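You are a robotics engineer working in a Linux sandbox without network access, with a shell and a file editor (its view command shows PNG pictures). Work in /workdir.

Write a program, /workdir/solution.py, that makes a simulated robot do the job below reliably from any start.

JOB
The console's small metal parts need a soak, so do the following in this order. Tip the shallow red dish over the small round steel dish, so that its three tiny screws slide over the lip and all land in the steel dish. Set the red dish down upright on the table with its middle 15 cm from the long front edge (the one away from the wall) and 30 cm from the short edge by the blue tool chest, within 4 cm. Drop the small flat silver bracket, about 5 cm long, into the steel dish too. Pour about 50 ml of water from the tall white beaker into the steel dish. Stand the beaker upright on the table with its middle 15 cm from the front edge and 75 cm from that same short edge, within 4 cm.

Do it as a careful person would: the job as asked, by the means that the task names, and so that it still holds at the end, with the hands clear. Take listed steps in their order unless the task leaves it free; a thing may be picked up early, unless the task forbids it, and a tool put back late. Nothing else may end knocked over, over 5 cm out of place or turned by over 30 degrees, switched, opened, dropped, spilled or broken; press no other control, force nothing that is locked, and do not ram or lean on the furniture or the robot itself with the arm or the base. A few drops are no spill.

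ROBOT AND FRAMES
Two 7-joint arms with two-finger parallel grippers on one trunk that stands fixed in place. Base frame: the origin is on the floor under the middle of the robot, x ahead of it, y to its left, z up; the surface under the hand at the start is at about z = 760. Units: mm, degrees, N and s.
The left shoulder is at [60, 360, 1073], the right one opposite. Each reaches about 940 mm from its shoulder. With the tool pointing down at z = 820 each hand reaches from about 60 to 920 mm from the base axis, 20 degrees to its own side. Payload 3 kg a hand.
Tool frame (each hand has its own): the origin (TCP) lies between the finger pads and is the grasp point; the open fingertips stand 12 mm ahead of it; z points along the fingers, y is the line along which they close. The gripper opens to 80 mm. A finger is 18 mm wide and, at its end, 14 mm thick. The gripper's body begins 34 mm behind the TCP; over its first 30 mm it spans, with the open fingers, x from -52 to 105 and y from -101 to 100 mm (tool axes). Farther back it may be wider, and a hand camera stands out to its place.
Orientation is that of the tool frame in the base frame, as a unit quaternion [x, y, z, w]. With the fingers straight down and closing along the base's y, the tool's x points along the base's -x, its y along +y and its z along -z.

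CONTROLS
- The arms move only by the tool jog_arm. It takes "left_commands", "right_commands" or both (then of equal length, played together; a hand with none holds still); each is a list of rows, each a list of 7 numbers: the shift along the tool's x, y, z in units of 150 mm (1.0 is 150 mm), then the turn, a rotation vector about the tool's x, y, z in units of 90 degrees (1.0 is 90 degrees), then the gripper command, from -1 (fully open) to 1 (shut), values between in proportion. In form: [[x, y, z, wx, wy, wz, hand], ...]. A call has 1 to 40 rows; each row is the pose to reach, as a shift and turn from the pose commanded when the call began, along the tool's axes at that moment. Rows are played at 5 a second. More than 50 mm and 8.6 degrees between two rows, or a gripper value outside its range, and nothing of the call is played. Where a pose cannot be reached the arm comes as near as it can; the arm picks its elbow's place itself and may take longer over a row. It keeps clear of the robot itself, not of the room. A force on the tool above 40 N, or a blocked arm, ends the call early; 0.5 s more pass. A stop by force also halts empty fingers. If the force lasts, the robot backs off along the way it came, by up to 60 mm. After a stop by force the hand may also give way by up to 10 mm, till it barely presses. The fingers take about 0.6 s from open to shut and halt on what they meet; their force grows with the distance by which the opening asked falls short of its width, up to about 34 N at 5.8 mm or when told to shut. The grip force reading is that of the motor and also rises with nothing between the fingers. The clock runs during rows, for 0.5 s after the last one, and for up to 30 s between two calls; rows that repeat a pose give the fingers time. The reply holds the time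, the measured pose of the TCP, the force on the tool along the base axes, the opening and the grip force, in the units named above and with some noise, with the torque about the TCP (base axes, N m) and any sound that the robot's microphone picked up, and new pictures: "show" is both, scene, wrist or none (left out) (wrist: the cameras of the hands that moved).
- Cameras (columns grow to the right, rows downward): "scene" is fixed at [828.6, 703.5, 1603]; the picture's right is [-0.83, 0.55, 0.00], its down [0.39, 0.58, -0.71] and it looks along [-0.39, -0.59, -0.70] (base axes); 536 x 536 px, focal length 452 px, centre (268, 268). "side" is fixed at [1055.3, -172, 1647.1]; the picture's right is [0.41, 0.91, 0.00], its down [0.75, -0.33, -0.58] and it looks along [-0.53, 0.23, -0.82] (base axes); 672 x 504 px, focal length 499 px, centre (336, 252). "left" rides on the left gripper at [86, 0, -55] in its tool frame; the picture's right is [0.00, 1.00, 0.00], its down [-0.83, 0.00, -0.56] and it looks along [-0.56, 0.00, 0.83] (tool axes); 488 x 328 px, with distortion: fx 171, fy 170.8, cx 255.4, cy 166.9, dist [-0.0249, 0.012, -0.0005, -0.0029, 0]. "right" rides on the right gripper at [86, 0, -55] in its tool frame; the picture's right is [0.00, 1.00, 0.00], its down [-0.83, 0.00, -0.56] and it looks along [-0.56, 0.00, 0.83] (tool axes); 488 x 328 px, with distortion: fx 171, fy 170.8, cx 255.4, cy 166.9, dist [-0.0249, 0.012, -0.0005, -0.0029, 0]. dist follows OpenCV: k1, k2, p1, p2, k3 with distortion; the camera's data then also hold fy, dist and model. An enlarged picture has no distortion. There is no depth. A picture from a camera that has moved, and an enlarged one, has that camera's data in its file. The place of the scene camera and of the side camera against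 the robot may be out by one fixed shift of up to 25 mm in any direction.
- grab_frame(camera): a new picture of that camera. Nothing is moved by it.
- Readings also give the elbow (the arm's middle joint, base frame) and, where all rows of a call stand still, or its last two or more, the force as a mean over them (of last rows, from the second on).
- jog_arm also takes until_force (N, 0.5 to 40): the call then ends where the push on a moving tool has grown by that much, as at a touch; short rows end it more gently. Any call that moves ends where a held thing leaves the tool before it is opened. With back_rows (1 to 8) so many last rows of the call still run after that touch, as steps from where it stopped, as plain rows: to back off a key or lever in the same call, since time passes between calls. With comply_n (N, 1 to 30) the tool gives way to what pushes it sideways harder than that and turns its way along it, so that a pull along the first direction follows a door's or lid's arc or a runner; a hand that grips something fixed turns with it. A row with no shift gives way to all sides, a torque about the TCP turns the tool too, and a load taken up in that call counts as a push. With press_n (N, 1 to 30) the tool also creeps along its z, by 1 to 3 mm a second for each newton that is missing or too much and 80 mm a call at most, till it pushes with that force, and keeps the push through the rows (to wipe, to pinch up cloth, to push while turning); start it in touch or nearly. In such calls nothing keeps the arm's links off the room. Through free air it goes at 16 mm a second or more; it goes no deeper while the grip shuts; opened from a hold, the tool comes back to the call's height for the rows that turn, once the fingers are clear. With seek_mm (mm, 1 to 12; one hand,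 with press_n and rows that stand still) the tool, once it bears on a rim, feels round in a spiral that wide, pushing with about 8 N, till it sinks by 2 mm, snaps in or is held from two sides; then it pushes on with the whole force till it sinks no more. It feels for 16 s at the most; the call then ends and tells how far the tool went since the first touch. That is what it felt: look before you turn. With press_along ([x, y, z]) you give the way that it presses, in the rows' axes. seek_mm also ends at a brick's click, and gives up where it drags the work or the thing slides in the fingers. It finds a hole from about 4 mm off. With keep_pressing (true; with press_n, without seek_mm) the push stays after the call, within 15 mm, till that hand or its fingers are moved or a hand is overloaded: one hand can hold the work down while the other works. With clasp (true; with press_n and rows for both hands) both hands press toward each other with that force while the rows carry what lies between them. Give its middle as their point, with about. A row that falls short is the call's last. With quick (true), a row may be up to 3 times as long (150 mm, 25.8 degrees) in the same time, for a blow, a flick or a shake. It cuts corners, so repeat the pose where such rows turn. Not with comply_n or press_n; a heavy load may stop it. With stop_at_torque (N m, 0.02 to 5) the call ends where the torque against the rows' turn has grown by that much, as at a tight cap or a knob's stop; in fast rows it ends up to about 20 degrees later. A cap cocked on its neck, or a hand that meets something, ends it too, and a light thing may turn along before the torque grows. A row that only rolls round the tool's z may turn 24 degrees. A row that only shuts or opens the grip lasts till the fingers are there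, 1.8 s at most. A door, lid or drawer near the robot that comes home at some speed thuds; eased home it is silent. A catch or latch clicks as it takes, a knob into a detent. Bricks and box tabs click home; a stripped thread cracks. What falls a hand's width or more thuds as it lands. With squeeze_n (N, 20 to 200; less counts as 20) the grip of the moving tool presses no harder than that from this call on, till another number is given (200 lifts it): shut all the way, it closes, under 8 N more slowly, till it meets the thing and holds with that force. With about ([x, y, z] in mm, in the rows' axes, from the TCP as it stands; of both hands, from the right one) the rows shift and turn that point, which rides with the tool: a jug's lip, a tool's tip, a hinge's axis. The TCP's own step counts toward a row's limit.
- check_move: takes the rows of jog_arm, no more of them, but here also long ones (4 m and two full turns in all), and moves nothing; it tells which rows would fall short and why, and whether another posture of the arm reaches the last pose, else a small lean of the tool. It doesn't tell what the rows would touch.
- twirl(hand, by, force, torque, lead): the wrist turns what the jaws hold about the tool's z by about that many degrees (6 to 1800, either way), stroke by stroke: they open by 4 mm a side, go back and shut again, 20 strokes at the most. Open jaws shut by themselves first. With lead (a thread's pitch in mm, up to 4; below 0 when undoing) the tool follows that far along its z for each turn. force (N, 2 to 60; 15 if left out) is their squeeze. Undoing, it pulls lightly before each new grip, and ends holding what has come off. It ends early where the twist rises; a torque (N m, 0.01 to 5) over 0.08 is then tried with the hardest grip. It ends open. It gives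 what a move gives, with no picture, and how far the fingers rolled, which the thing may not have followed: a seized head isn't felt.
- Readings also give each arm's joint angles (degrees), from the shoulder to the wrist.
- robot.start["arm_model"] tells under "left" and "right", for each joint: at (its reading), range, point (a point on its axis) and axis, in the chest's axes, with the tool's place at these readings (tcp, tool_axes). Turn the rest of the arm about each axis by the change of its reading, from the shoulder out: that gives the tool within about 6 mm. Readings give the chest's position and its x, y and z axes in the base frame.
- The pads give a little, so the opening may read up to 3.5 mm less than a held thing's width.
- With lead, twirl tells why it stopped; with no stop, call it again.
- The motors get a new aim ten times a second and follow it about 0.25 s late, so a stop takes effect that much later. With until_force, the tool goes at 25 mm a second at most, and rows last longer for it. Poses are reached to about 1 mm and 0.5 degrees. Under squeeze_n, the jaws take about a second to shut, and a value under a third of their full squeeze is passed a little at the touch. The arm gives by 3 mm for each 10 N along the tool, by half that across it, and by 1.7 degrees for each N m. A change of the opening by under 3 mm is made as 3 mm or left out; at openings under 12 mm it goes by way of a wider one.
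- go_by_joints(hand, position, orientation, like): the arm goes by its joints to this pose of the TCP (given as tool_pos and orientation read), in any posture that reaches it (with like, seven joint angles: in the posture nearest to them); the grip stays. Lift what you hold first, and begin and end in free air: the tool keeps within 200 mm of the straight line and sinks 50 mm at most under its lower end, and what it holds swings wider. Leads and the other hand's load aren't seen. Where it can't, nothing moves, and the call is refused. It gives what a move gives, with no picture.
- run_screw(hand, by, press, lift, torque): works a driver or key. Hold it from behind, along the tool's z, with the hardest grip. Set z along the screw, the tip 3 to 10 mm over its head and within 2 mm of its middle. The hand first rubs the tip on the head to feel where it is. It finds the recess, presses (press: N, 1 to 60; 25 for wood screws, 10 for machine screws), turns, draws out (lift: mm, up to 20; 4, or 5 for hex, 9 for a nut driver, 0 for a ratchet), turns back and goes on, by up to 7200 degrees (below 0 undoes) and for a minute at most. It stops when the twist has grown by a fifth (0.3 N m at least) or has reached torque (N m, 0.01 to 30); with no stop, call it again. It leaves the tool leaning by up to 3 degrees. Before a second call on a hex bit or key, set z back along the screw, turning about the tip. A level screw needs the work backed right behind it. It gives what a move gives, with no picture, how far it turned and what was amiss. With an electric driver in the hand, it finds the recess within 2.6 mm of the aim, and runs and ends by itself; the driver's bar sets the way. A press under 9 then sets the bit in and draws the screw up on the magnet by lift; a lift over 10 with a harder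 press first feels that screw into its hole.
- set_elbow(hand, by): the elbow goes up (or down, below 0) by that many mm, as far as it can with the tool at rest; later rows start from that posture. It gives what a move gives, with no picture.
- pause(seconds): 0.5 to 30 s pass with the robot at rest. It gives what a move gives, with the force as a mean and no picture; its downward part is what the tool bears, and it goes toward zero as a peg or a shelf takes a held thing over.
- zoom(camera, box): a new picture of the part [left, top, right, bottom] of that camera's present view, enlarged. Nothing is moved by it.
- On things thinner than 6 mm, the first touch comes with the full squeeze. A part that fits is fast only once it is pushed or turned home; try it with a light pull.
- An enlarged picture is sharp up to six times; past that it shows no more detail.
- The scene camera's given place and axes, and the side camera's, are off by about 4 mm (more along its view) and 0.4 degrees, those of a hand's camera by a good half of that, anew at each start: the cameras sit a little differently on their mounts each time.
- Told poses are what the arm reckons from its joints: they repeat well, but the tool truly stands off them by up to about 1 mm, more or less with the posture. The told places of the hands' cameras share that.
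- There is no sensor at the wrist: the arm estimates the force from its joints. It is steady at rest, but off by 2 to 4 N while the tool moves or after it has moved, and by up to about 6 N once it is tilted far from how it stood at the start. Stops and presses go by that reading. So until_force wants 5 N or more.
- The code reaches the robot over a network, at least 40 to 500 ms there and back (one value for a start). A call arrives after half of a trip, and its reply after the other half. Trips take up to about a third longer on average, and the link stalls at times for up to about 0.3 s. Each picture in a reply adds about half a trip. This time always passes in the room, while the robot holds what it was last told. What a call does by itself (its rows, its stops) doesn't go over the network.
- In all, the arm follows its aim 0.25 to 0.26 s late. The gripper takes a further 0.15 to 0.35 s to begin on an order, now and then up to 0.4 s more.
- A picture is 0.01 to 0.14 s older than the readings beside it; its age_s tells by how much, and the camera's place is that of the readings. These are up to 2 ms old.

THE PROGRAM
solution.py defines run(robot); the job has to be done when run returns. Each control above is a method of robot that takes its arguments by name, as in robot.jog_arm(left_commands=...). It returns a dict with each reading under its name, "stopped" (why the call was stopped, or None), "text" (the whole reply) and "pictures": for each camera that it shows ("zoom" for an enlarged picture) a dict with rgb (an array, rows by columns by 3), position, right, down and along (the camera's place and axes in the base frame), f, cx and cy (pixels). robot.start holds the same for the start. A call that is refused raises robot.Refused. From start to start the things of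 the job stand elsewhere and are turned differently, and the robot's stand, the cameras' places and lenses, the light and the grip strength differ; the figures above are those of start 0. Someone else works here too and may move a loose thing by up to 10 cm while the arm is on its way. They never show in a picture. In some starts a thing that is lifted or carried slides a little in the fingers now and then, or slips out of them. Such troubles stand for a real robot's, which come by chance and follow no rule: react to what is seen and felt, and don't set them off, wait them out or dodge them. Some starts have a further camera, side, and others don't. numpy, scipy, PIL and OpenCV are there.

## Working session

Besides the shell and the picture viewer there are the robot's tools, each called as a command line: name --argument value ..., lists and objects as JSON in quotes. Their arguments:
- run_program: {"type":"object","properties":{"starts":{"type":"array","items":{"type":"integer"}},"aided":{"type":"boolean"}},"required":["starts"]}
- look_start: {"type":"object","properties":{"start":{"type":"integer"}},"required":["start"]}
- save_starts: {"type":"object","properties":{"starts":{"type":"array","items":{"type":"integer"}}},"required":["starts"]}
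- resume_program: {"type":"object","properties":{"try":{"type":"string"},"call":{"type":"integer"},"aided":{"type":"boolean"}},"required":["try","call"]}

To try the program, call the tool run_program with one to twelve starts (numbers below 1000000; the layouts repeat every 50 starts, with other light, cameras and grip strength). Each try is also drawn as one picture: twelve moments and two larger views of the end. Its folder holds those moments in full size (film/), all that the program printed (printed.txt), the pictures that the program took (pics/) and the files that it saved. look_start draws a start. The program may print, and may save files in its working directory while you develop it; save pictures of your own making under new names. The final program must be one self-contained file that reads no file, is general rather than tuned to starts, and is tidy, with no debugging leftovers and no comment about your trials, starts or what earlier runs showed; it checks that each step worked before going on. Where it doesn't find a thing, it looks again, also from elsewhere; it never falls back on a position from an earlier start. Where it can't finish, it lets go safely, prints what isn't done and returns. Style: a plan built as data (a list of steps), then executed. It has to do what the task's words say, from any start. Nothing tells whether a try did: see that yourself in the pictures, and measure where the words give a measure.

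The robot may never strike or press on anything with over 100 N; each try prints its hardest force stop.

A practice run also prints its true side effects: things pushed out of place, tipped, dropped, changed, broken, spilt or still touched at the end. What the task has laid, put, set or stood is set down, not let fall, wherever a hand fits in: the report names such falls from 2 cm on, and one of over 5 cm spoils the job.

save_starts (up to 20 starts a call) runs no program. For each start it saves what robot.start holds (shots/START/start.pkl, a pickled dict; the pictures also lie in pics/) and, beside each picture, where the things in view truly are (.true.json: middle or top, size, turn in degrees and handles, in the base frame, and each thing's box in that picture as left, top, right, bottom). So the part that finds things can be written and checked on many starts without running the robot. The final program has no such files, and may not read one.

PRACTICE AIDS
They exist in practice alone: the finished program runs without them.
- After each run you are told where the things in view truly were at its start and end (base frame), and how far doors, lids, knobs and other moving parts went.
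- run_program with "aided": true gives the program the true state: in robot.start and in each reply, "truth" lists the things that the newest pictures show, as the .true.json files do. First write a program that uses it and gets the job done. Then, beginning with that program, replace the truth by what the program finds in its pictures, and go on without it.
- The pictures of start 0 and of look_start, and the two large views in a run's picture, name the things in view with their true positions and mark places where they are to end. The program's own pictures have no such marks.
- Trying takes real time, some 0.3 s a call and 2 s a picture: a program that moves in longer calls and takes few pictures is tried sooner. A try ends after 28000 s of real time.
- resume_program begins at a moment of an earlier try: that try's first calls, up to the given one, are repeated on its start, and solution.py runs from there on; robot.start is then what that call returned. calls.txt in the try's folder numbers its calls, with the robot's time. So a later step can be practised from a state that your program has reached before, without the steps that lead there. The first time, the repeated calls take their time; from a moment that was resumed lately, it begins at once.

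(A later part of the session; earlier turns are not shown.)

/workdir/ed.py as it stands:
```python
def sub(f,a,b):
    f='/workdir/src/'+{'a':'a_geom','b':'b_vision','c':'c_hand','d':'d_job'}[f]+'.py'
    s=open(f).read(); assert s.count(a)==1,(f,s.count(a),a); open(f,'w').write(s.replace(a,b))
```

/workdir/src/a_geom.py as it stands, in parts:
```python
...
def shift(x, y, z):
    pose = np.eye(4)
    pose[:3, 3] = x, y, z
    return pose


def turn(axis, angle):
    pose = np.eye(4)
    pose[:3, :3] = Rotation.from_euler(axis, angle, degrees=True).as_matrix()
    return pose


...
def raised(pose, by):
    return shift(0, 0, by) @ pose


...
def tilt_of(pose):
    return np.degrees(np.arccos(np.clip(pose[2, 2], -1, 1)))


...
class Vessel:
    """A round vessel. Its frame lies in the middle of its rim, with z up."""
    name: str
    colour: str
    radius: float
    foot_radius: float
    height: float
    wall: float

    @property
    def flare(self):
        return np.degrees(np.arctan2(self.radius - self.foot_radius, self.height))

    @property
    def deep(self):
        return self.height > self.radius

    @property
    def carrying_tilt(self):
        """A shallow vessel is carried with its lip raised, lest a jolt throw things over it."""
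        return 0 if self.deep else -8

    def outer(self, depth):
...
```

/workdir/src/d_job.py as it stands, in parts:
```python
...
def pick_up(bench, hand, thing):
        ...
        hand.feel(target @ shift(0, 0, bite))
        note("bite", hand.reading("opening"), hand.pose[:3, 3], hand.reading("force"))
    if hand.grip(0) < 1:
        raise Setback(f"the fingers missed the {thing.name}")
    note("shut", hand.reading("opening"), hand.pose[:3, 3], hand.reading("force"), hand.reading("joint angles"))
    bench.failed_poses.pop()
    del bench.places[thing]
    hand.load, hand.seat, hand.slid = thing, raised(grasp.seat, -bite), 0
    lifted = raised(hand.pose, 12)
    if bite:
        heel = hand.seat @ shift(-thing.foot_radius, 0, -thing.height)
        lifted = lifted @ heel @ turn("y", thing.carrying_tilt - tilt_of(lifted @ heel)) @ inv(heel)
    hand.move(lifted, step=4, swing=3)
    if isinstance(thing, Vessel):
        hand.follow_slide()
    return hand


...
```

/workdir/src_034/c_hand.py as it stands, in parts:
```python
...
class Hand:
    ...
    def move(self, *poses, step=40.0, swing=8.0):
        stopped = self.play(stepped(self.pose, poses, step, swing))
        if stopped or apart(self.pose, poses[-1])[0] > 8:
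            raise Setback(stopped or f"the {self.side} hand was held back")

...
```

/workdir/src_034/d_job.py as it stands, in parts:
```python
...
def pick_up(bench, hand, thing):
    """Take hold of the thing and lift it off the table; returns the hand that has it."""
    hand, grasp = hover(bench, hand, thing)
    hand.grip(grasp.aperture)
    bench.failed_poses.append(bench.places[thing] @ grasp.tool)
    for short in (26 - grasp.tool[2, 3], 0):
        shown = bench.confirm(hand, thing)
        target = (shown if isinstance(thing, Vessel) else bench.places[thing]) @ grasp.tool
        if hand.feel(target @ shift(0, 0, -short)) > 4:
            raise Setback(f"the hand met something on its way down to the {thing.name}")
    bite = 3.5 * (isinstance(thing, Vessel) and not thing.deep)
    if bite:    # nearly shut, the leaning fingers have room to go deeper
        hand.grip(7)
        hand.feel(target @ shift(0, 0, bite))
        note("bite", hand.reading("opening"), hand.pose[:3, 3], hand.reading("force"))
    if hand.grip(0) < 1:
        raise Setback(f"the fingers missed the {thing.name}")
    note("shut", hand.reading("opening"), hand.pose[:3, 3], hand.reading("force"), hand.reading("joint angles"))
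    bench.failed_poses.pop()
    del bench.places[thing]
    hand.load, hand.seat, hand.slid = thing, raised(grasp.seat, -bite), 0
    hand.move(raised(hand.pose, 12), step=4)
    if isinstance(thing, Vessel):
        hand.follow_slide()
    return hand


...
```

run_program --starts '[61,64,218,59]' --aided true

```text
start 61: the program ran to its end; ended at 1774 s after 1421 calls; force stops 0; side effects: none; picture: runs/041_start61/film.png
truly, at the start (base frame, mm): screw dish middle [740.0, -90.0, 770.0], turned -90.0 degrees; steel rinse dish middle [386.0, -33.0, 778.0], turned 169.0 degrees; work table middle [780.0, 350.0, 383.0], turned -90.0 degrees; drive bracket middle [619.0, 50.0, 765.0], turned 59.0 degrees; water beaker middle [453.0, 351.0, 825.0], turned -109.0 degrees; alcohol bottle cap middle [574.0, 272.0, 924.0], turned -89.0 degrees; flux bottle nozzle cap middle [580.0, 334.0, 857.0], turned -90.0 degrees; isopropyl alcohol bottle middle [574.0, 272.0, 844.0], turned -89.0 degrees; flux bottle middle [580.0, 334.0, 803.0], turned -90.0 degrees; soldering station power key middle [690.0, -172.0, 846.0], slid to -0.0 (shut 0.0, open 2.0); console front cover middle [630.0, 251.0, 785.0], turned -90.0 degrees; temperature dial middle [732.0, -224.0, 853.0], turned to -120.0 degrees (shut -120.0, open 120.0); yellow jumper wire middle [768.0, 377.0, 835.0]; red jumper wire middle [772.0, 366.0, 829.0]; cooling fan rotor middle [725.0, 213.0, 813.0], turned to -0.0 degrees (shut 0.0, open 360.0); black jumper wire middle [774.0, 373.0, 830.0]
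truly, at the end (base frame, mm): screw dish middle [392.0, -392.0, 772.0], turned -1.0 degrees; steel rinse dish middle [386.0, -33.0, 778.0], turned 169.0 degrees; case screw middle [379.0, -394.0, 769.0], turned 175.0 degrees; case screw middle [390.0, -411.0, 770.0], turned 93.0 degrees; work table middle [780.0, 350.0, 383.0], turned -90.0 degrees; drive bracket middle [619.0, 50.0, 765.0], turned 59.0 degrees; water beaker middle [453.0, 351.0, 825.0], turned -109.0 degrees; alcohol bottle cap middle [574.0, 272.0, 924.0], turned -89.0 degrees; flux bottle nozzle cap middle [580.0, 334.0, 857.0], turned -90.0 degrees; flux bottle middle [580.0, 334.0, 803.0], turned -90.0 degrees; isopropyl alcohol bottle middle [574.0, 272.0, 844.0], turned -89.0 degrees; brass wool middle [670.0, -410.0, 782.0], slid to -0.0 (shut 0.0, open 12.0); resistor bundle middle [657.0, 443.0, 765.0], turned -88.0 degrees; brass wool tip cleaner middle [670.0, -410.0, 774.0], turned -90.0 degrees; resistor box lid middle [719.0, 435.0, 791.0], turned to -0.0 degrees (shut 0.0, open 105.0); resistor bundle middle [688.0, 426.0, 765.0], turned -92.0 degrees
truly, parts that move: soldering station power key slides from 0 (shut) to 2 (open) mm: -0 at the start, -0 to -0 on the way, -0 at the end; temperature dial turns from -120 (shut) to 120 (open) degrees: -120 at the start, -120 to -120 on the way, -120 at the end; cooling fan rotor turns from 0 (shut) to 360 (open) degrees: -0 at the start, -0 to -0 on the way, -0 at the end; brass wool slides from 0 (shut) to 12 (open) mm: -0 at the start, -0 to -0 on the way, -0 at the end; resistor box lid turns from 0 (shut) to 105 (open) degrees: -0 at the start, -0 to -0 on the way, -0 at the end

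start 64: the program ran to its end; ended at 2187 s after 1596 calls; force stops 0; side effects: none; picture: runs/041_start64/film.png
truly, at the start (base frame, mm): screw dish middle [740.0, -140.0, 770.0], turned -90.0 degrees; steel rinse dish middle [523.0, -26.0, 778.0], turned -121.0 degrees; work table middle [780.0, 300.0, 383.0], turned -90.0 degrees; drive bracket middle [531.0, 80.0, 765.0], turned 139.0 degrees; water beaker middle [391.0, 465.0, 825.0], turned -119.0 degrees; alcohol bottle cap middle [574.0, 222.0, 924.0], turned -89.0 degrees; flux bottle nozzle cap middle [580.0, 284.0, 857.0], turned -90.0 degrees; isopropyl alcohol bottle middle [574.0, 222.0, 844.0], turned -89.0 degrees; flux bottle middle [580.0, 284.0, 803.0], turned -90.0 degrees; yellow jumper wire middle [768.0, 327.0, 835.0]; soldering station power key middle [690.0, -222.0, 846.0], slid to -0.0 (shut 0.0, open 2.0); red jumper wire middle [772.0, 316.0, 829.0]; black jumper wire middle [774.0, 323.0, 830.0]; green jumper wire middle [766.0, 313.0, 822.0]; brown jumper wire middle [778.0, 327.0, 828.0]; blue jumper wire middle [779.0, 320.0, 825.0]
truly, at the end (base frame, mm): screw dish middle [395.0, -238.0, 770.0], turned -107.0 degrees; steel rinse dish middle [523.0, -26.0, 778.0], turned -121.0 degrees; case screw middle [399.0, -235.0, 766.0], turned 5.0 degrees; case screw middle [387.0, -232.0, 766.0], turned 147.0 degrees; work table middle [780.0, 300.0, 383.0], turned -90.0 degrees; drive bracket middle [531.0, 80.0, 765.0], turned 139.0 degrees; water beaker middle [391.0, 465.0, 825.0], turned -119.0 degrees; alcohol bottle cap middle [574.0, 222.0, 924.0], turned -89.0 degrees; flux bottle nozzle cap middle [580.0, 284.0, 857.0], turned -90.0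 degrees; flux bottle middle [580.0, 284.0, 803.0], turned -90.0 degrees; brass wool middle [670.0, -460.0, 782.0], slid to -0.0 (shut 0.0, open 12.0); isopropyl alcohol bottle middle [574.0, 222.0, 844.0], turned -89.0 degrees; brass wool tip cleaner middle [670.0, -460.0, 774.0], turned -90.0 degrees; soldering iron middle [707.0, -365.0, 800.0], turned 0.0 degrees; resistor bundle middle [657.0, 393.0, 765.0], turned -88.0 degrees
truly, parts that move: soldering station power key slides from 0 (shut) to 2 (open) mm: -0 at the start, -0 to -0 on the way, -0 at the end; brass wool slides from 0 (shut) to 12 (open) mm: -0 at the start, -0 to -0 on the way, -0 at the end; cooling fan rotor turns from 0 (shut) to 360 (open) degrees: -0 at the start, -0 to -0 on the way, -0 at the end; resistor box lid turns from 0 (shut) to 105 (open) degrees: -0 at the start, -0 to -0 on the way, -0 at the end; temperature dial turns from -120 (shut) to 120 (open) degrees: -120 at the start, -120 to -120 on the way, -120 at the end; fume extractor key slides from 0 (shut) to 2 (open) mm: -0 at the start, -0 to -0 on the way, -0 at the end

start 218: the program ran to its end; ended at 1028 s after 985 calls; force stops 0; side effects: none; picture: runs/041_start218/film.png
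truly, at the start (base frame, mm): screw dish middle [740.0, -140.0, 770.0], turned -90.0 degrees; steel rinse dish middle [451.0, -37.0, 778.0], turned -74.0 degrees; work table middle [780.0, 300.0, 383.0], turned -90.0 degrees; drive bracket middle [566.0, -25.0, 765.0], turned 67.0 degrees; water beaker middle [381.0, 196.0, 825.0], turned 45.0 degrees; alcohol bottle cap middle [574.0, 222.0, 924.0], turned -89.0 degrees; flux bottle nozzle cap middle [580.0, 284.0, 857.0], turned -90.0 degrees; isopropyl alcohol bottle middle [574.0, 222.0, 844.0], turned -89.0 degrees; flux bottle middle [580.0, 284.0, 803.0], turned -90.0 degrees; console front cover middle [630.0, 201.0, 785.0], turned -90.0 degrees; cooling fan rotor middle [725.0, 163.0, 813.0], turned to -0.0 degrees (shut 0.0, open 360.0); yellow jumper wire middle [768.0, 327.0, 835.0]; red jumper wire middle [772.0, 316.0, 829.0]; green jumper wire middle [766.0, 313.0, 822.0]; soldering station power key middle [690.0, -222.0, 846.0], slid to -0.0 (shut 0.0, open 2.0); black jumper wire middle [774.0, 323.0, 830.0]
truly, at the end (base frame, mm): screw dish middle [398.0, -433.0, 772.0], turned -102.0 degrees; steel rinse dish middle [451.0, -37.0, 778.0], turned -74.0 degrees; case screw middle [432.0, -514.0, 762.0], turned 151.0 degrees; case screw middle [388.0, -446.0, 770.0], turned -80.0 degrees; work table middle [780.0, 300.0, 383.0], turned -90.0 degrees; drive bracket middle [566.0, -25.0, 765.0], turned 67.0 degrees; water beaker middle [381.0, 196.0, 825.0], turned 45.0 degrees; alcohol bottle cap middle [574.0, 222.0, 924.0], turned -89.0 degrees; flux bottle nozzle cap middle [580.0, 284.0, 857.0], turned -90.0 degrees; flux bottle middle [580.0, 284.0, 803.0], turned -90.0 degrees;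 brass wool middle [670.0, -460.0, 782.0], slid to -0.0 (shut 0.0, open 12.0); isopropyl alcohol bottle middle [574.0, 222.0, 844.0], turned -89.0 degrees; brass wool tip cleaner middle [670.0, -460.0, 774.0], turned -90.0 degrees; soldering iron middle [707.0, -365.0, 800.0], turned 0.0 degrees; resistor bundle middle [657.0, 393.0, 765.0], turned -88.0 degrees
truly, parts that move: cooling fan rotor turns from 0 (shut) to 360 (open) degrees: -0 at the start, -0 to -0 on the way, -0 at the end; soldering station power key slides from 0 (shut) to 2 (open) mm: -0 at the start, -0 to -0 on the way, -0 at the end; brass wool slides from 0 (shut) to 12 (open) mm: -0 at the start, -0 to -0 on the way, -0 at the end; resistor box lid turns from 0 (shut) to 105 (open) degrees: -0 at the start, -0 to -0 on the way, -0 at the end; temperature dial turns from -120 (shut) to 120 (open) degrees: -120 at the start, -120 to -120 on the way, -120 at the end; fume extractor key slides from 0 (shut) to 2 (open) mm: -0 at the start, -0 to -0 on the way, -0 at the end

start 59: the program ran to its end; ended at 2487 s after 1664 calls; force stops 0; side effects: none; picture: runs/041_start59/film.png
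truly, at the start (base frame, mm): screw dish middle [740.0, -190.0, 770.0], turned -90.0 degrees; steel rinse dish middle [387.0, -135.0, 778.0], turned -6.0 degrees; work table middle [780.0, 250.0, 383.0], turned -90.0 degrees; drive bracket middle [577.0, -21.0, 765.0], turned -160.0 degrees; water beaker middle [323.0, 273.0, 825.0], turned 168.0 degrees; alcohol bottle cap middle [574.0, 172.0, 924.0], turned -89.0 degrees; flux bottle nozzle cap middle [580.0, 234.0, 857.0], turned -90.0 degrees; isopropyl alcohol bottle middle [574.0, 172.0, 844.0], turned -89.0 degrees; flux bottle middle [580.0, 234.0, 803.0], turned -90.0 degrees; console front cover middle [630.0, 151.0, 785.0], turned -90.0 degrees; cooling fan rotor middle [725.0, 113.0, 813.0], turned to -0.0 degrees (shut 0.0, open 360.0); yellow jumper wire middle [768.0, 277.0, 835.0]; red jumper wire middle [772.0, 266.0, 829.0]; black jumper wire middle [774.0, 273.0, 830.0]; green jumper wire middle [766.0, 263.0, 822.0]; brown jumper wire middle [778.0, 277.0, 828.0]
truly, at the end (base frame, mm): screw dish middle [398.0, -490.0, 770.0], turned -43.0 degrees; steel rinse dish middle [387.0, -135.0, 778.0], turned -6.0 degrees; case screw middle [395.0, -499.0, 766.0], turned 28.0 degrees; case screw middle [402.0, -505.0, 766.0], turned -39.0 degrees; case screw middle [396.0, -508.0, 766.0], turned -20.0 degrees; work table middle [780.0, 250.0, 383.0], turned -90.0 degrees; drive bracket middle [577.0, -21.0, 765.0], turned -160.0 degrees; water beaker middle [323.0, 273.0, 825.0], turned 168.0 degrees; alcohol bottle cap middle [574.0, 172.0, 924.0], turned -89.0 degrees; flux bottle nozzle cap middle [580.0, 234.0, 857.0], turned -90.0 degrees; brass wool middle [670.0, -510.0, 782.0],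 slid to -0.0 (shut 0.0, open 12.0); soldering iron middle [707.0, -415.0, 800.0], turned 0.0 degrees; soldering iron lead middle [580.0, -306.0, 769.0]; brass wool tip cleaner middle [670.0, -510.0, 774.0], turned -90.0 degrees; temperature dial middle [732.0, -324.0, 853.0], turned to -120.0 degrees (shut -120.0, open 120.0); soldering station power key middle [690.0, -272.0, 846.0], slid to -0.0 (shut 0.0, open 2.0)
truly, parts that move: cooling fan rotor turns from 0 (shut) to 360 (open) degrees: -0 at the start, -0 to -0 on the way, -0 at the end; temperature dial turns from -120 (shut) to 120 (open) degrees: -120 at the start, -120 to -120 on the way, -120 at the end; soldering station power key slides from 0 (shut) to 2 (open) mm: -0 at the start, -0 to -0 on the way, -0 at the end; brass wool slides from 0 (shut) to 12 (open) mm: -0 at the start, -0 to -0 on the way, -0 at the end; resistor box lid turns from 0 (shut) to 105 (open) degrees: -0 at the start, -0 to -0 on the way, -0 at the end; fume extractor key slides from 0 (shut) to 2 (open) mm: -0 at the start, -0 to -0 on the way, -0 at the end
```

```bash
cd /workdir; for d in runs/041*; do echo $d $(grep -c CYC $d/notes.txt); grep -h "CYC" $d/notes.txt | awk '$7>5 || $5!=$6 || $10>0 || NF>10' | cut -c1-110; grep -h "SETBACK\|Error" $d/notes.txt; done
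```

```text
runs/041_start218 60
[196 269s] CYC 3 3 2 26 3.40 3.40 0 
[221 300s] CYC 4 2 1 23 3.00 2.70 5.50 
[234 311s] CYC 5 1 1 0 0 0 5.50 the red dish is no longer at its place
[247 322s] CYC 6 1 1 0 0 0 5.50 the red dish is no longer at its place
[260 334s] CYC 7 1 1 0 0 0 5.50 the red dish is no longer at its place
[273 346s] CYC 8 1 1 0 0 0 5.50 the red dish is no longer at its place
[286 357s] CYC 9 1 1 0 0 0 5.50 the red dish is no longer at its place
[299 368s] CYC 10 1 1 0 0 0 5.50 the red dish is no longer at its place
[312 379s] CYC 11 1 1 0 0 0 5.50 the red dish is no longer at its place
[325 391s] CYC 12 1 1 0 0 0 5.50 the red dish is no longer at its place
[338 402s] CYC 13 1 1 0 0 0 5.50 the red dish is no longer at its place
[351 414s] CYC 14 1 1 0 0 0 5.50 the red dish is no longer at its place
[364 426s] CYC 15 1 1 0 0 0 5.50 the red dish is no longer at its place
[377 438s] CYC 16 1 1 0 0 0 5.50 the red dish is no longer at its place
[390 449s] CYC 17 1 1 0 0 0 5.50 the red dish is no longer at its place
[403 460s] CYC 18 1 1 0 0 0 5.50 the red dish is no longer at its place
[416 472s] CYC 19 1 1 0 0 0 5.50 the red dish is no longer at its place
[429 484s] CYC 20 1 1 0 0 0 5.50 the red dish is no longer at its place
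[444 500s] CYC 21 1 1 0 0 0 5.50 the red dish is no longer at its place
[457 511s] CYC 22 1 1 0 0 0 5.50 the red dish is no longer at its place
[524 596s] CYC 25 1 1 0 0 0 0 the red dish is no longer at its place
[537 607s] CYC 26 1 1 0 0 0 0 the red dish is no longer at its place
[552 623s] CYC 27 1 1 0 0 0 0 the red dish is no longer at its place
[565 634s] CYC 28 1 1 0 0 0 0 the red dish is no longer at its place
[578 646s] CYC 29 1 1 0 0 0 0 the red dish is no longer at its place
[591 658s] CYC 30 1 1 0 0 0 0 the red dish is no longer at its place
[604 670s] CYC 31 1 1 0 0 0 0 the red dish is no longer at its place
[619 685s] CYC 32 1 1 0 0 0 0 the red dish is no longer at its place
[634 701s] CYC 33 1 1 0 0 0 0 the red dish is no longer at its place
[647 712s] CYC 34 1 1 0 0 0 0 the red dish is no longer at its place
[660 723s] CYC 35 1 1 0 0 0 0 the red dish is no longer at its place
[673 735s] CYC 36 1 1 0 0 0 0 the red dish is no longer at its place
[686 746s] CYC 37 1 1 0 0 0 0 the red dish is no longer at its place
[699 758s] CYC 38 1 1 0 0 0 0 the red dish is no longer at its place
[714 774s] CYC 39 1 1 0 0 0 0 the red dish is no longer at its place
[727 786s] CYC 40 1 1 0 0 0 0 the red dish is no longer at its place
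[740 797s] CYC 41 1 1 0 0 0 0 the red dish is no longer at its place
[753 809s] CYC 42 1 1 0 0 0 0 the red dish is no longer at its place
[766 820s] CYC 43 1 1 0 0 0 0 the red dish is no longer at its place
[781 836s] CYC 44 1 1 0 0 0 0 the red dish is no longer at its place
[794 848s] CYC 45 1 1 0 0 0 0 the red dish is no longer at its place
[807 859s] CYC 46 1 1 0 0 0 0 the red dish is no longer at its place
[820 871s] CYC 47 1 1 0 0 0 0 the red dish is no longer at its place
[835 886s] CYC 48 1 1 0 0 0 0 the red dish is no longer at its place
[848 898s] CYC 49 1 1 0 0 0 0 the red dish is no longer at its place
[863 914s] CYC 50 1 1 0 0 0 0 the red dish is no longer at its place
[876 925s] CYC 51 1 1 0 0 0 0 the red dish is no longer at its place
[889 937s] CYC 52 1 1 0 0 0 0 the red dish is no longer at its place
[902 949s] CYC 53 1 1 0 0 0 0 the red dish is no longer at its place
[915 960s] CYC 54 1 1 0 0 0 0 the red dish is no longer at its place
[928 972s] CYC 55 1 1 0 0 0 0 the red dish is no longer at its place
[941 983s] CYC 56 1 1 0 0 0 0 the red dish is no longer at its place
[954 995s] CYC 57 1 1 0 0 0 0 the red dish is no longer at its place
[969 1010s] CYC 58 1 1 0 0 0 0 the red dish is no longer at its place
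[982 1021s] CYC 59 1 1 0 0 0 0 the red dish is no longer at its place
runs/041_start59 60
[137 199s] CYC 1 3 3 2 3.80 3.50 11.00 
[399 588s] CYC 11 3 3 5 3.50 0 0 the red dish left the fingers
[478 703s] CYC 14 3 3 5 3.00 2.80 9.50 
[694 1037s] CYC 22 3 3 1 4.00 4.00 12.00 
[1040 1577s] CYC 35 3 3 15 4.50 0 0 the red dish left the fingers
[1062 1604s] CYC 36 3 3 5 4.50 0 0 the red dish left the fingers
[1478 2210s] CYC 52 3 3 4 3.00 0 9.50 the red dish left the fingers
runs/041_start61 60
[383 498s] CYC 11 3 3 4 3.80 3.00 5.50 
[408 529s] CYC 12 3 3 3 2.50 2.50 6.00 
[483 625s] CYC 15 3 3 13 4.00 3.80 4.50 
[533 689s] CYC 17 3 3 6 2.90 2.90 0 
[658 849s] CYC 22 3 3 17 2.50 2.50 5.50 
[783 1008s] CYC 27 3 3 4 2.90 2.90 8.00 
[1190 1544s] CYC 43 3 3 18 4.20 4.00 7.50 
[1216 1578s] CYC 44 3 2 11 3.40 3.10 0 
[1229 1589s] CYC 45 2 2 0 0 0 0 the red dish is no longer at its place
[1244 1605s] CYC 46 2 2 0 0 0 0 the red dish is no longer at its place
[1257 1616s] CYC 47 2 2 0 0 0 0 the red dish is no longer at its place
[1270 1628s] CYC 48 2 2 0 0 0 0 the red dish is no longer at its place
[1283 1640s] CYC 49 2 2 0 0 0 0 the red dish is no longer at its place
[1296 1652s] CYC 50 2 2 0 0 0 0 the red dish is no longer at its place
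[1309 1663s] CYC 51 2 2 0 0 0 0 the red dish is no longer at its place
[1324 1679s] CYC 52 2 2 0 0 0 0 the red dish is no longer at its place
[1337 1691s] CYC 53 2 2 0 0 0 0 the red dish is no longer at its place
[1350 1702s] CYC 54 2 2 0 0 0 0 the red dish is no longer at its place
[1363 1714s] CYC 55 2 2 0 0 0 0 the red dish is no longer at its place
[1376 1726s] CYC 56 2 2 0 0 0 0 the red dish is no longer at its place
[1389 1738s] CYC 57 2 2 0 0 0 0 the red dish is no longer at its place
[1404 1754s] CYC 58 2 2 0 0 0 0 the red dish is no longer at its place
[1417 1765s] CYC 59 2 2 0 0 0 0 the red dish is no longer at its place
runs/041_start64 60
[270 392s] CYC 6 3 3 2 2.40 2.00 12.00 
[420 596s] CYC 12 3 2 30 3.70 3.10 7.50 
[770 1069s] CYC 26 2 2 3 2.70 2.70 6.50 
[795 1102s] CYC 27 2 2 1 3.10 3.10 5.50 
[1020 1404s] CYC 36 2 2 1 2.70 2.70 10.50 
[1070 1472s] CYC 38 2 2 1 3.10 2.40 5.00 
[1120 1541s] CYC 40 2 2 31 2.70 2.40 6.50 
[1195 1641s] CYC 43 2 2 2 3.10 2.70 7.00 
[1220 1675s] CYC 44 2 2 7 2.70 2.40 6.50 
[1242 1705s] CYC 45 2 2 8 2.70 0 0 the red dish left the fingers
[1292 1771s] CYC 47 2 2 2 2.70 2.40 7.00 
```

```bash
cd /workdir && python - <<'E'
from ed import *
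sub('d','''    lifted = raised(hand.pose, 12)
    if bite:
        heel = hand.seat @ shift(-thing.foot_radius, 0, -thing.height)
        lifted = lifted @ heel @ turn("y", thing.carrying_tilt - tilt_of(lifted @ heel)) @ inv(heel)
    hand.move(lifted, step=4, swing=3)
''','''    hand.move(raised(hand.pose, 12), step=4)
''')
sub('a','''    @property
    def carrying_tilt(self):
        """A shallow vessel is carried with its lip raised, lest a jolt throw things over it."""
        return 0 if self.deep else -8

''','')
E
awk '/^class Patch/,/^def find_edge/' src/b_vision.py | head -40; awk '/^def spot_vessel/,/^def water_level/' src/b_vision.py; grep -n "^def \|^class " src/b_vision.py; grep -A8 "^\[221 " runs/041_start218/notes.txt | tail -9 | cut -c1-130
```

```text
class Patch:
    """A level rectangle of the room, in square cells."""

    def __init__(self, low, high, cell):
        self.cell = cell
        self.x = np.arange(low[0], high[0], cell)[:, None]
        self.y = np.arange(low[1], high[1], cell)[None, :]

    @classmethod
    def about(cls, pose, reach, cell):
        return cls(pose[:2, 3] - reach, pose[:2, 3] + reach, cell)

    def points(self, z):
        return xyz(self.x, self.y, z)

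    def distances(self, pose):
        return np.hypot(self.x - pose[0, 3], self.y - pose[1, 3])

    def cells(self, points):
        """Row and column of the cells nearest to the points."""
        first, last = (self.x[0, 0], self.y[0, 0]), (self.x.size - 1, self.y.size - 1)
        index = np.clip(np.rint((points[..., :2] - first) / self.cell), 0, last).astype(int)
        return index[..., 0], index[..., 1]

    def offsets(self, reach):
        """The x and y of the cells of a kernel that reaches so far from its middle."""
        count = int(reach / self.cell) + 1
        return np.mgrid[-count:count + 1, -count:count + 1] * self.cell

    def peak(self, score):
        row, column = np.unravel_index(np.argmax(score), score.shape)
        return score[row, column], self.x[row, 0], self.y[0, column]


WORKSPACE = ((100, -800), (1050, 800))
CONTRAST = (3, 3, 1)    # how much a step in each part of the tone counts as an edge


def correlate(image, kernel):
    return cv2.filter2D(np.float32(np.nan_to_num(image)), -1, np.float32(kernel),
def spot_vessel(views, patch, allowed, vessel):
    """Where a round rim of the vessel's size, height and colour shows best: score and pose."""
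    x, y = patch.offsets(vessel.radius + 14)
    radius, bearing = np.hypot(x, y), np.arctan2(y, x)
    rim = np.exp(-((radius - vessel.radius) / 2.5) ** 2)
    rim /= rim.sum()
    outside = abs(radius - vessel.radius - 9) < 4
    points = patch.points(TABLE_Z + vessel.height)
    scores = []
    for view in views:
        tone = view.read("tone", points) * CONTRAST
        dx, dy = np.gradient(tone, patch.cell, axis=(0, 1))
        energy = (dx * dx + dy * dy).sum(axis=-1) + 0.04 ** 2
        roundness = (correlate((dx * dx - dy * dy).sum(axis=-1) / energy, rim * np.cos(2 * bearing))
                     + correlate((2 * dx * dy).sum(axis=-1) / energy, rim * np.sin(2 * bearing)))
        colour = view.read(vessel.colour, points)
        filled = mean_over(colour, radius < vessel.radius - 2) - 0.7 * mean_over(colour, outside)
        found = np.maximum(roundness, 0) * np.maximum(filled, 0)
        scores.append((found + 3 * ndimage.maximum_filter(found, 3)) / 4)
    best, x, y = patch.peak(best_views(scores) * allowed)
    return best, shift(x, y, TABLE_Z + vessel.height)


def spot_plate(views, patch, allowed, plate, fine=False):
    """Where a silvery strip of the plate's size lies: score and pose.

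    A coarse search also asks for bare table round the strip. A fine one, in a single view,
    allows for the upright ends, which make the strip look longer.
    """
    x, y = patch.offsets(plate.length / 2 + 20)
    points = patch.points(TABLE_Z + 1)
    ray = points.mean(axis=(0, 1)) - views[0].eye
    overhang = fine * ray * (plate.height - 1) / -ray[2]
    layers = []
    for view in views:
        redder, yellower, lighter = view.read("tone", points).transpose(2, 0, 1)
        shade = np.minimum(ndimage.gaussian_filter(np.nan_to_num(lighter), 10 / patch.cell), 0)
        shaded = (lighter < -0.45) & (abs(redder + 0.06) < 0.18) & (abs(yellower + 0.06) < 0.2)
        bare = np.nan_to_num(np.maximum(view.read("table", points), shaded), nan=0.8)
        layers.append((view.read("grey", points) * ramp(lighter - shade, -0.25, 0.15), bare))
    found = []
    for angle in range(0, 180, 2 if fine else 15):
        extra = overhang @ around(0.5, angle)
        local = moved(shift(-extra, 0, 0) @ turn("z", -angle), xyz(x, y, 0))
        along, across = abs(local[..., 0]) - abs(extra), abs(local[..., 1])
        beyond = np.maximum(along - plate.length / 2, across - plate.width / 2)
        strip = ramp(-beyond, -patch.cell / 2, patch.cell / 2)
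        ends = along >= plate.length / 4
        scores = []
        for silver, bare in layers:
            inside = np.sqrt(abs(mean_over(silver, strip * ends) * mean_over(silver, strip * ~ends)))
            beside = mean_over(silver, (beyond < 6) * (1 - strip))
            alone = 1 if fine else mean_over(bare, abs(beyond - 9) < 3) ** 3
            scores.append(np.maximum(inside - beside, 0) * alone)
        found.append((*patch.peak(best_views(scores) * allowed), angle))
    best, x, y, angle = max(found)
    return best, shift(x, y, TABLE_Z + plate.height) @ turn("z", angle)


def fit_rim(view, vessel, posed, values):
    """Fit the values of a vessel's pose posed(*values) to the outer edge of its rim.

    Returns the values and the share of the visible rim that agrees with them.
    """
    angles = np.arange(0, 360, 2.0)
    contrast = {RED_DISH: (1, -0.5, 0), STEEL_DISH: (-1, -1, 0), BEAKER: (-1, -1, 1)}[vessel]

    def misfit(values):
        normal, middle = posed(*values)[:3, 2:].T
        hits = view.eye + rays * ((middle - view.eye) @ normal / (rays @ normal))[:, None]
        return norm(hits - middle, axis=1) - vessel.radius

    for span in (10, 6, 3, 1.5):
        radii, cell = np.linspace(vessel.radius - span, vessel.radius + span, 61, retstep=True)
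        ring = moved(posed(*values), around(radii[:, None], angles))
        signal = view.read("tone", ring) @ contrast
        seen = np.flatnonzero(np.isfinite(signal).all(axis=0))
        if len(seen) < len(angles) / 4:
            return values, 0.0
        rise = ndimage.gaussian_filter1d(signal[:, seen], 0.4 / cell, axis=0, order=1)
        rays = ring[rise.argmin(axis=0), seen] - view.eye
        values = optimize.least_squares(misfit, values, loss="cauchy", f_scale=span / 6).x
    return values, np.mean(abs(misfit(values)) < 0.5)


def rim_slide(view, vessel, seat, direction):
    """How far along a direction the rim of a held vessel shows off its seat, in the tool frame."""
    slides = np.arange(-4, 0.15 * vessel.height + 14, 0.5)
    rings = around(vessel.inner(0) + np.array([[-0.8], [0.8]]), np.arange(0, 360, 3))
    scores = []
    for aside, swing in product(range(-3, 4), range(-6, 7, 3)):
        held = moved(shift(aside, 0, 0) @ turn("y", swing) @ seat, rings)
        inner, outer = (view.read("tone", moved(view.tool, ring + slides[:, None, None] * direction))
                        for ring in held)
        scores.append(row_means(np.sqrt(norm((inner - outer) * CONTRAST, axis=-1))))
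    return slides[np.max(scores, axis=0).argmax()]


def parts_area(view, vessel, pose):
    """The square millimetres of a dish's smooth floor that show the fine detail of parts."""
    patch = Patch.about(pose, vessel.radius, 0.4)
    floor = patch.points(TABLE_Z + 2)
    x, y, _ = np.moveaxis(floor - pose[:3, 3], -1, 0)
    radius = np.maximum(np.hypot(x, y), patch.cell)
    light = np.nan_to_num(view.read("tone", floor)[..., 2])
    detail = ndimage.gaussian_filter(light, 1) - ndimage.gaussian_filter(light, 4)
    dx, dy = np.gradient(detail, patch.cell)
    along_wall = abs(dx * y - dy * x) / radius
    edges = np.where(radius > 0.68 * vessel.foot_radius, along_wall, np.hypot(dx, dy))
    edges *= radius < vessel.inner(vessel.height)
    return (ndimage.gaussian_filter(edges, 2.5) > 0.04).sum() * patch.cell ** 2


def water_level(view, vessel, pose):
3:def ramp(value, low, high):
7:class View:
84:class Patch:
122:def correlate(image, kernel):
127:def row_means(values):
132:def mean_over(image, mask):
138:def find_edge(views, angles, span):
159:def find_table(views):
169:def best_views(scores):
174:def spot_vessel(views, patch, allowed, vessel):
197:def spot_plate(views, patch, allowed, plate, fine=False):
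233:def fit_rim(view, vessel, posed, values):
259:def rim_slide(view, vessel, seat, direction):
272:def parts_area(view, vessel, pose):
287:def water_level(view, vessel, pose):
301:def surface_points(view, neighbours):
323:def measure_relief(sweeps, patch):
[221 300s] CYC 4 2 1 23 3.00 2.70 5.50 
[223 304s] grasp right 94.31 18 [ -0.  -18.1  -0. ]
[226 305s] sight right red dish 0.43 0.59 [ 399.7 -440.9] err [ 0.7 -1.9 -2.5] tilt 0/5 NONE
[228 305s] sight left red dish 0.41 37.88 [ 399.8 -425. ] err [ 0.8 14.  -2.5] tilt 0/5 NONE
[234 311s] sight right red dish 0.94 2.36 [ 399.2 -439.4] err [ 0.2 -0.4 -2.5] tilt 0/5 
[234 311s] CYC 5 1 1 0 0 0 5.50 the red dish is no longer at its place
[236 315s] grasp right 94.05 18 [ -0. -18.  -0.]
[239 316s] sight right red dish 0.48 0.83 [ 399.2 -441.2] err [ 0.2 -2.2 -2.5] tilt 0/5 NONE
[241 316s] sight left red dish 0.52 39.50 [ 402.3 -426.6] err [ 3.3 12.4 -2.5] tilt 0/5 NONE
```

```bash
cd /workdir && sed -n 1,83p src/b_vision.py; sed -n 127,173p src/b_vision.py; sed -n 287,345p src/b_vision.py
```

```text
# ---------------------------------------------------------------- pictures

def ramp(value, low, high):
    return np.clip((value - low) / (high - low), 0, 1)


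class View:
    """A picture that is read at points in space.

    Its layers hold, per pixel, the tone (log red/green, log green/blue, log green, each
    less that of the table top, which is about brown) and how far the pixel is table, grey or red.
    """

    def __init__(self, picture, tool, opening, brown):
        self.camera, self.tool, self.opening = picture, tool, opening
        self.eye = np.array(picture["position"], float)
        self.axes = np.array([picture[axis] for axis in ("right", "down", "along")], float)
        self.size = np.array(picture["rgb"].shape[1::-1])
        logs = np.log(cv2.GaussianBlur(np.float32(picture["rgb"]), (0, 0), 0.6) + 8)
        tone = np.dstack([logs[..., 0] - logs[..., 1], logs[..., 1] - logs[..., 2], logs[..., 1]])
        brownish = (abs(tone - brown) < [0.12, 0.15, 0.5]).all(axis=-1)
        self.brown = np.median(tone[brownish], axis=0) if brownish.mean() > 0.1 else brown
        tone -= self.brown
        redder, yellower, lighter = tone.transpose(2, 0, 1)
        table = (abs(redder) < 0.12) & (abs(yellower) < 0.12) & (redder + yellower > -0.17)
        self.layers = {
            "tone": tone,
            "marks": np.tanh((tone - 0.8 * cv2.GaussianBlur(tone, (0, 0), 3)) * np.float32([4, 4, 3])),
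            "table": np.float32(table & (lighter > -0.65) & (lighter < 0.55)),
            "grey": ramp(-redder - yellower, 0.15, 0.35) * ramp(redder, -0.6, -0.45)
            * ramp(-redder, 0.02, 0.12),
            "red": ramp(redder - yellower, 0.1, 0.35) * ramp(redder, -0.15, 0.05),
        }

    def corrected(self, offset):
        """This view, with its camera moved by an offset in the tool frame."""
        self.eye = self.camera["position"] + self.tool[:3, :3] @ offset
        return self

    def pixels(self, points):
        camera = self.camera
        local = (np.asarray(points, float) - self.eye) @ self.axes.T
        depth = np.maximum(local[..., 2], 1.0)
        x, y = local[..., 0] / depth, local[..., 1] / depth
        if camera.get("dist") is not None:
            k1, k2, p1, p2, k3 = camera["dist"]
            r2 = x * x + y * y
            gain = 1 + r2 * (k1 + r2 * (k2 + r2 * k3))
            x, y = (x * gain + 2 * p1 * x * y + p2 * (r2 + 2 * x * x),
                    y * gain + p1 * (r2 + 2 * y * y) + 2 * p2 * x * y)
        return np.stack([camera["cx"] + camera["f"] * x,
                         camera["cy"] + camera.get("fy", camera["f"]) * y], axis=-1)

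    def behind_hand(self, points):
        """Which points the camera's own fingers and gripper body hide."""
        hidden = np.zeros(points.shape[:-1], bool)
        eye = moved(inv(self.tool), self.eye)
        rays = moved(inv(self.tool), points) - eye
        for face in (10, -10):
            share = (face - eye[0]) / np.minimum(rays[..., 0], -1e-6)
            y, z = eye[1] + share * rays[..., 1], eye[2] + share * rays[..., 2]
            beside = abs(y) - self.opening / 2
            finger = (z < 16) & (beside > -3) & (beside < 18 + 14 * ramp(-z, 0, 20))
            hidden |= (share < 1) & (finger | (z < -31 - face / 5))
        return hidden

    def blank_out(self, points):
        """Take the outline of the points out of sight."""
        outline = cv2.convexHull(np.int32(np.clip(self.pixels(points), -5000, 5000)))
        inside = cv2.fillConvexPoly(np.zeros(self.size[::-1], np.uint8), outline, 1) > 0
        for layer in self.layers.values():
            layer[inside] = np.nan

    def read(self, layer, points):
        """A layer's values at a 2-d array of points; NaN where a point is not in sight."""
        where = self.pixels(points)
        lost = ((where < 1) | (where > self.size - 1)).any(axis=-1) | self.behind_hand(points)
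        where = np.float32(np.clip(where, 0, self.size) - 0.5)
        values = cv2.remap(self.layers[layer], where[..., 0], where[..., 1], cv2.INTER_LINEAR)
        values[lost] = np.nan
        return values


def row_means(values):
    """The mean of each row where it is in sight; rows that are hardly in sight count for less."""
    return np.nansum(values, axis=1) / np.maximum(np.isfinite(values).sum(axis=1), 15)


def mean_over(image, mask):
    return correlate(image, mask / mask.sum())


# ---------------------------------------------------------------- finding things

def find_edge(views, angles, span):
    """The table's edge whose inward normal has one of the angles: score, angle and offset.

    The edge is a sharp line behind which lies a wide stretch of table top without such lines.
    """
    offsets = np.arange(-900, 700, 2.0)
    found = []
    for angle in angles:
        points = moved(turn("z", angle), xyz(offsets[:, None], np.arange(*span, 10), TABLE_Z))
        tone = np.hstack([view.read("tone", points) for view in views]) * CONTRAST
        tone = ndimage.gaussian_filter1d(tone, 2, axis=1, truncate=2)
        step = norm(np.roll(tone, 2, axis=0) - np.roll(tone, -2, axis=0), axis=-1)
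        sharp = row_means(ramp(step, 0.08, 0.25))
        table = row_means(np.hstack([view.read("table", points) for view in views]))
        lines, top = sliding_window_view([sharp[8:], table[8:]], 90, axis=1)
        score = ndimage.gaussian_filter1d(sharp, 1.2)[:len(top)] * top.mean(axis=1) - lines.max(axis=1)
        found.append((score.max(), angle, offsets[score.argmax()]))
        stash("edge", (angle, offsets[:len(top)], score))
    return max(found)


def find_table(views):
    """The frame of the table's front right corner: x away from the front edge, y to the left."""
    from_right = sorted(views, key=lambda view: view.eye[1])
    front_score, angle, front = find_edge(from_right[1::3], np.arange(-12, 12.1, 0.25), (-450, 500))
    side_score, _, side = find_edge(from_right[:2], [angle + 90], (-front - 280, -front - 30))
    if min(front_score, side_score) < 0.35:
        raise Setback("the table's edges are not to be seen")
    return turn("z", angle) @ shift(front, side, TABLE_Z)


def best_views(scores):
    """The mean of the three best views' scores in each cell."""
    return np.sort(scores, axis=0)[-3:].mean(axis=0)


def water_level(view, vessel, pose):
    """How far under the rim the water's dark, bluish line begins on the far wall, or None."""
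    away = moved(inv(pose), view.eye)
    angles = np.degrees(np.arctan2(-away[1], -away[0])) + np.arange(-60, 61)
    depths, cell = np.linspace(8, vessel.height - 12, 1000, retstep=True)
    wall = around(vessel.inner(depths[:, None]), angles, -depths[:, None])
    tone = view.read("tone", moved(pose, wall))
    mouth = away + (wall - away) * (away[2] / (away[2] + depths))[:, None, None]
    tone[norm(mouth, axis=-1) > vessel.inner(0) - 3] = np.nan
    dip = ndimage.gaussian_filter1d(tone @ (2, 1, 1), 0.8 / cell, axis=0, order=2, truncate=6)
    line = np.tanh(10 * np.nan_to_num(dip) / cell ** 2).mean(axis=1)
    return depths[line.argmax()] - 1.3 if line.max() > 0.15 else None


def surface_points(view, neighbours):
    """Points on the clutter: along each sight line, where a neighbouring view shows the same."""
    patch = Patch(view.eye[:2] + (-120, -330), view.eye[:2] + (430, 330), 2.5)
    ground = patch.points(TABLE_Z)
    upward = (view.eye - ground) / (view.eye[2] - TABLE_Z)
    marks = view.read("marks", ground)
    rises = np.arange(0, 200, 5.0)
    costs = []
    for rise in rises:
        sides = []
        for other in neighbours:
            difference = abs(other.read("marks", ground + rise * upward) - marks)
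            difference = np.fmin(cv2.transform(difference, np.ones((1, 3))), 0.8)
            sides.append(sum(cv2.GaussianBlur(difference, (0, 0), blur) for blur in (1.5, 4)))
        costs.append(np.min(sides, axis=0) + 0.3 * np.max(sides, axis=0))
    costs = np.array(costs)
    rise = rises[costs.argmin(axis=0)]
    rival = np.where(abs(rises[:, None, None] - rise) > 15, costs, np.inf).min(axis=0)
    sure = (costs.min(axis=0) < 0.8 * rival) & (view.read("table", ground) < 0.5)
    return (ground + rise[..., None] * upward)[sure]


def measure_relief(sweeps, patch):
    """The clutter's height over the table in each cell, as at least two views find it.

    Plain things give no height. They are taken to rise until the table shows past them.
    """
    maps = []
    for views in sweeps:
        for index, view in enumerate(views):
            neighbours = views[max(index - 1, 0):index] + views[index + 1:index + 2]
            points = surface_points(view, neighbours)
            see_through = sum(other.read("table", points[None])[0] > 0.9 for other in views)
            points = points[see_through < 2]
            heights = np.zeros((patch.x.size, patch.y.size))
            np.maximum.at(heights, patch.cells(points), points[:, 2] - TABLE_Z)
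            maps.append(ndimage.grey_closing(heights, 3))
    measured = ndimage.grey_closing(ndimage.median_filter(np.sort(maps, axis=0)[-2], 3), 5)
    solid, assumed = ndimage.minimum_filter(measured, 3) < 10, 0
    for rise in range(0, 55, 5):
        table = np.array([view.read("table", patch.points(TABLE_Z + rise))
                          for views in sweeps for view in views])
        solid &= ((table > 0.9).sum(axis=0) == 0) & (np.isfinite(table).sum(axis=0) > 1)
        assumed += 5 * solid
    return np.maximum(measured, ndimage.grey_opening(ndimage.median_filter(assumed, 3), 4))
```

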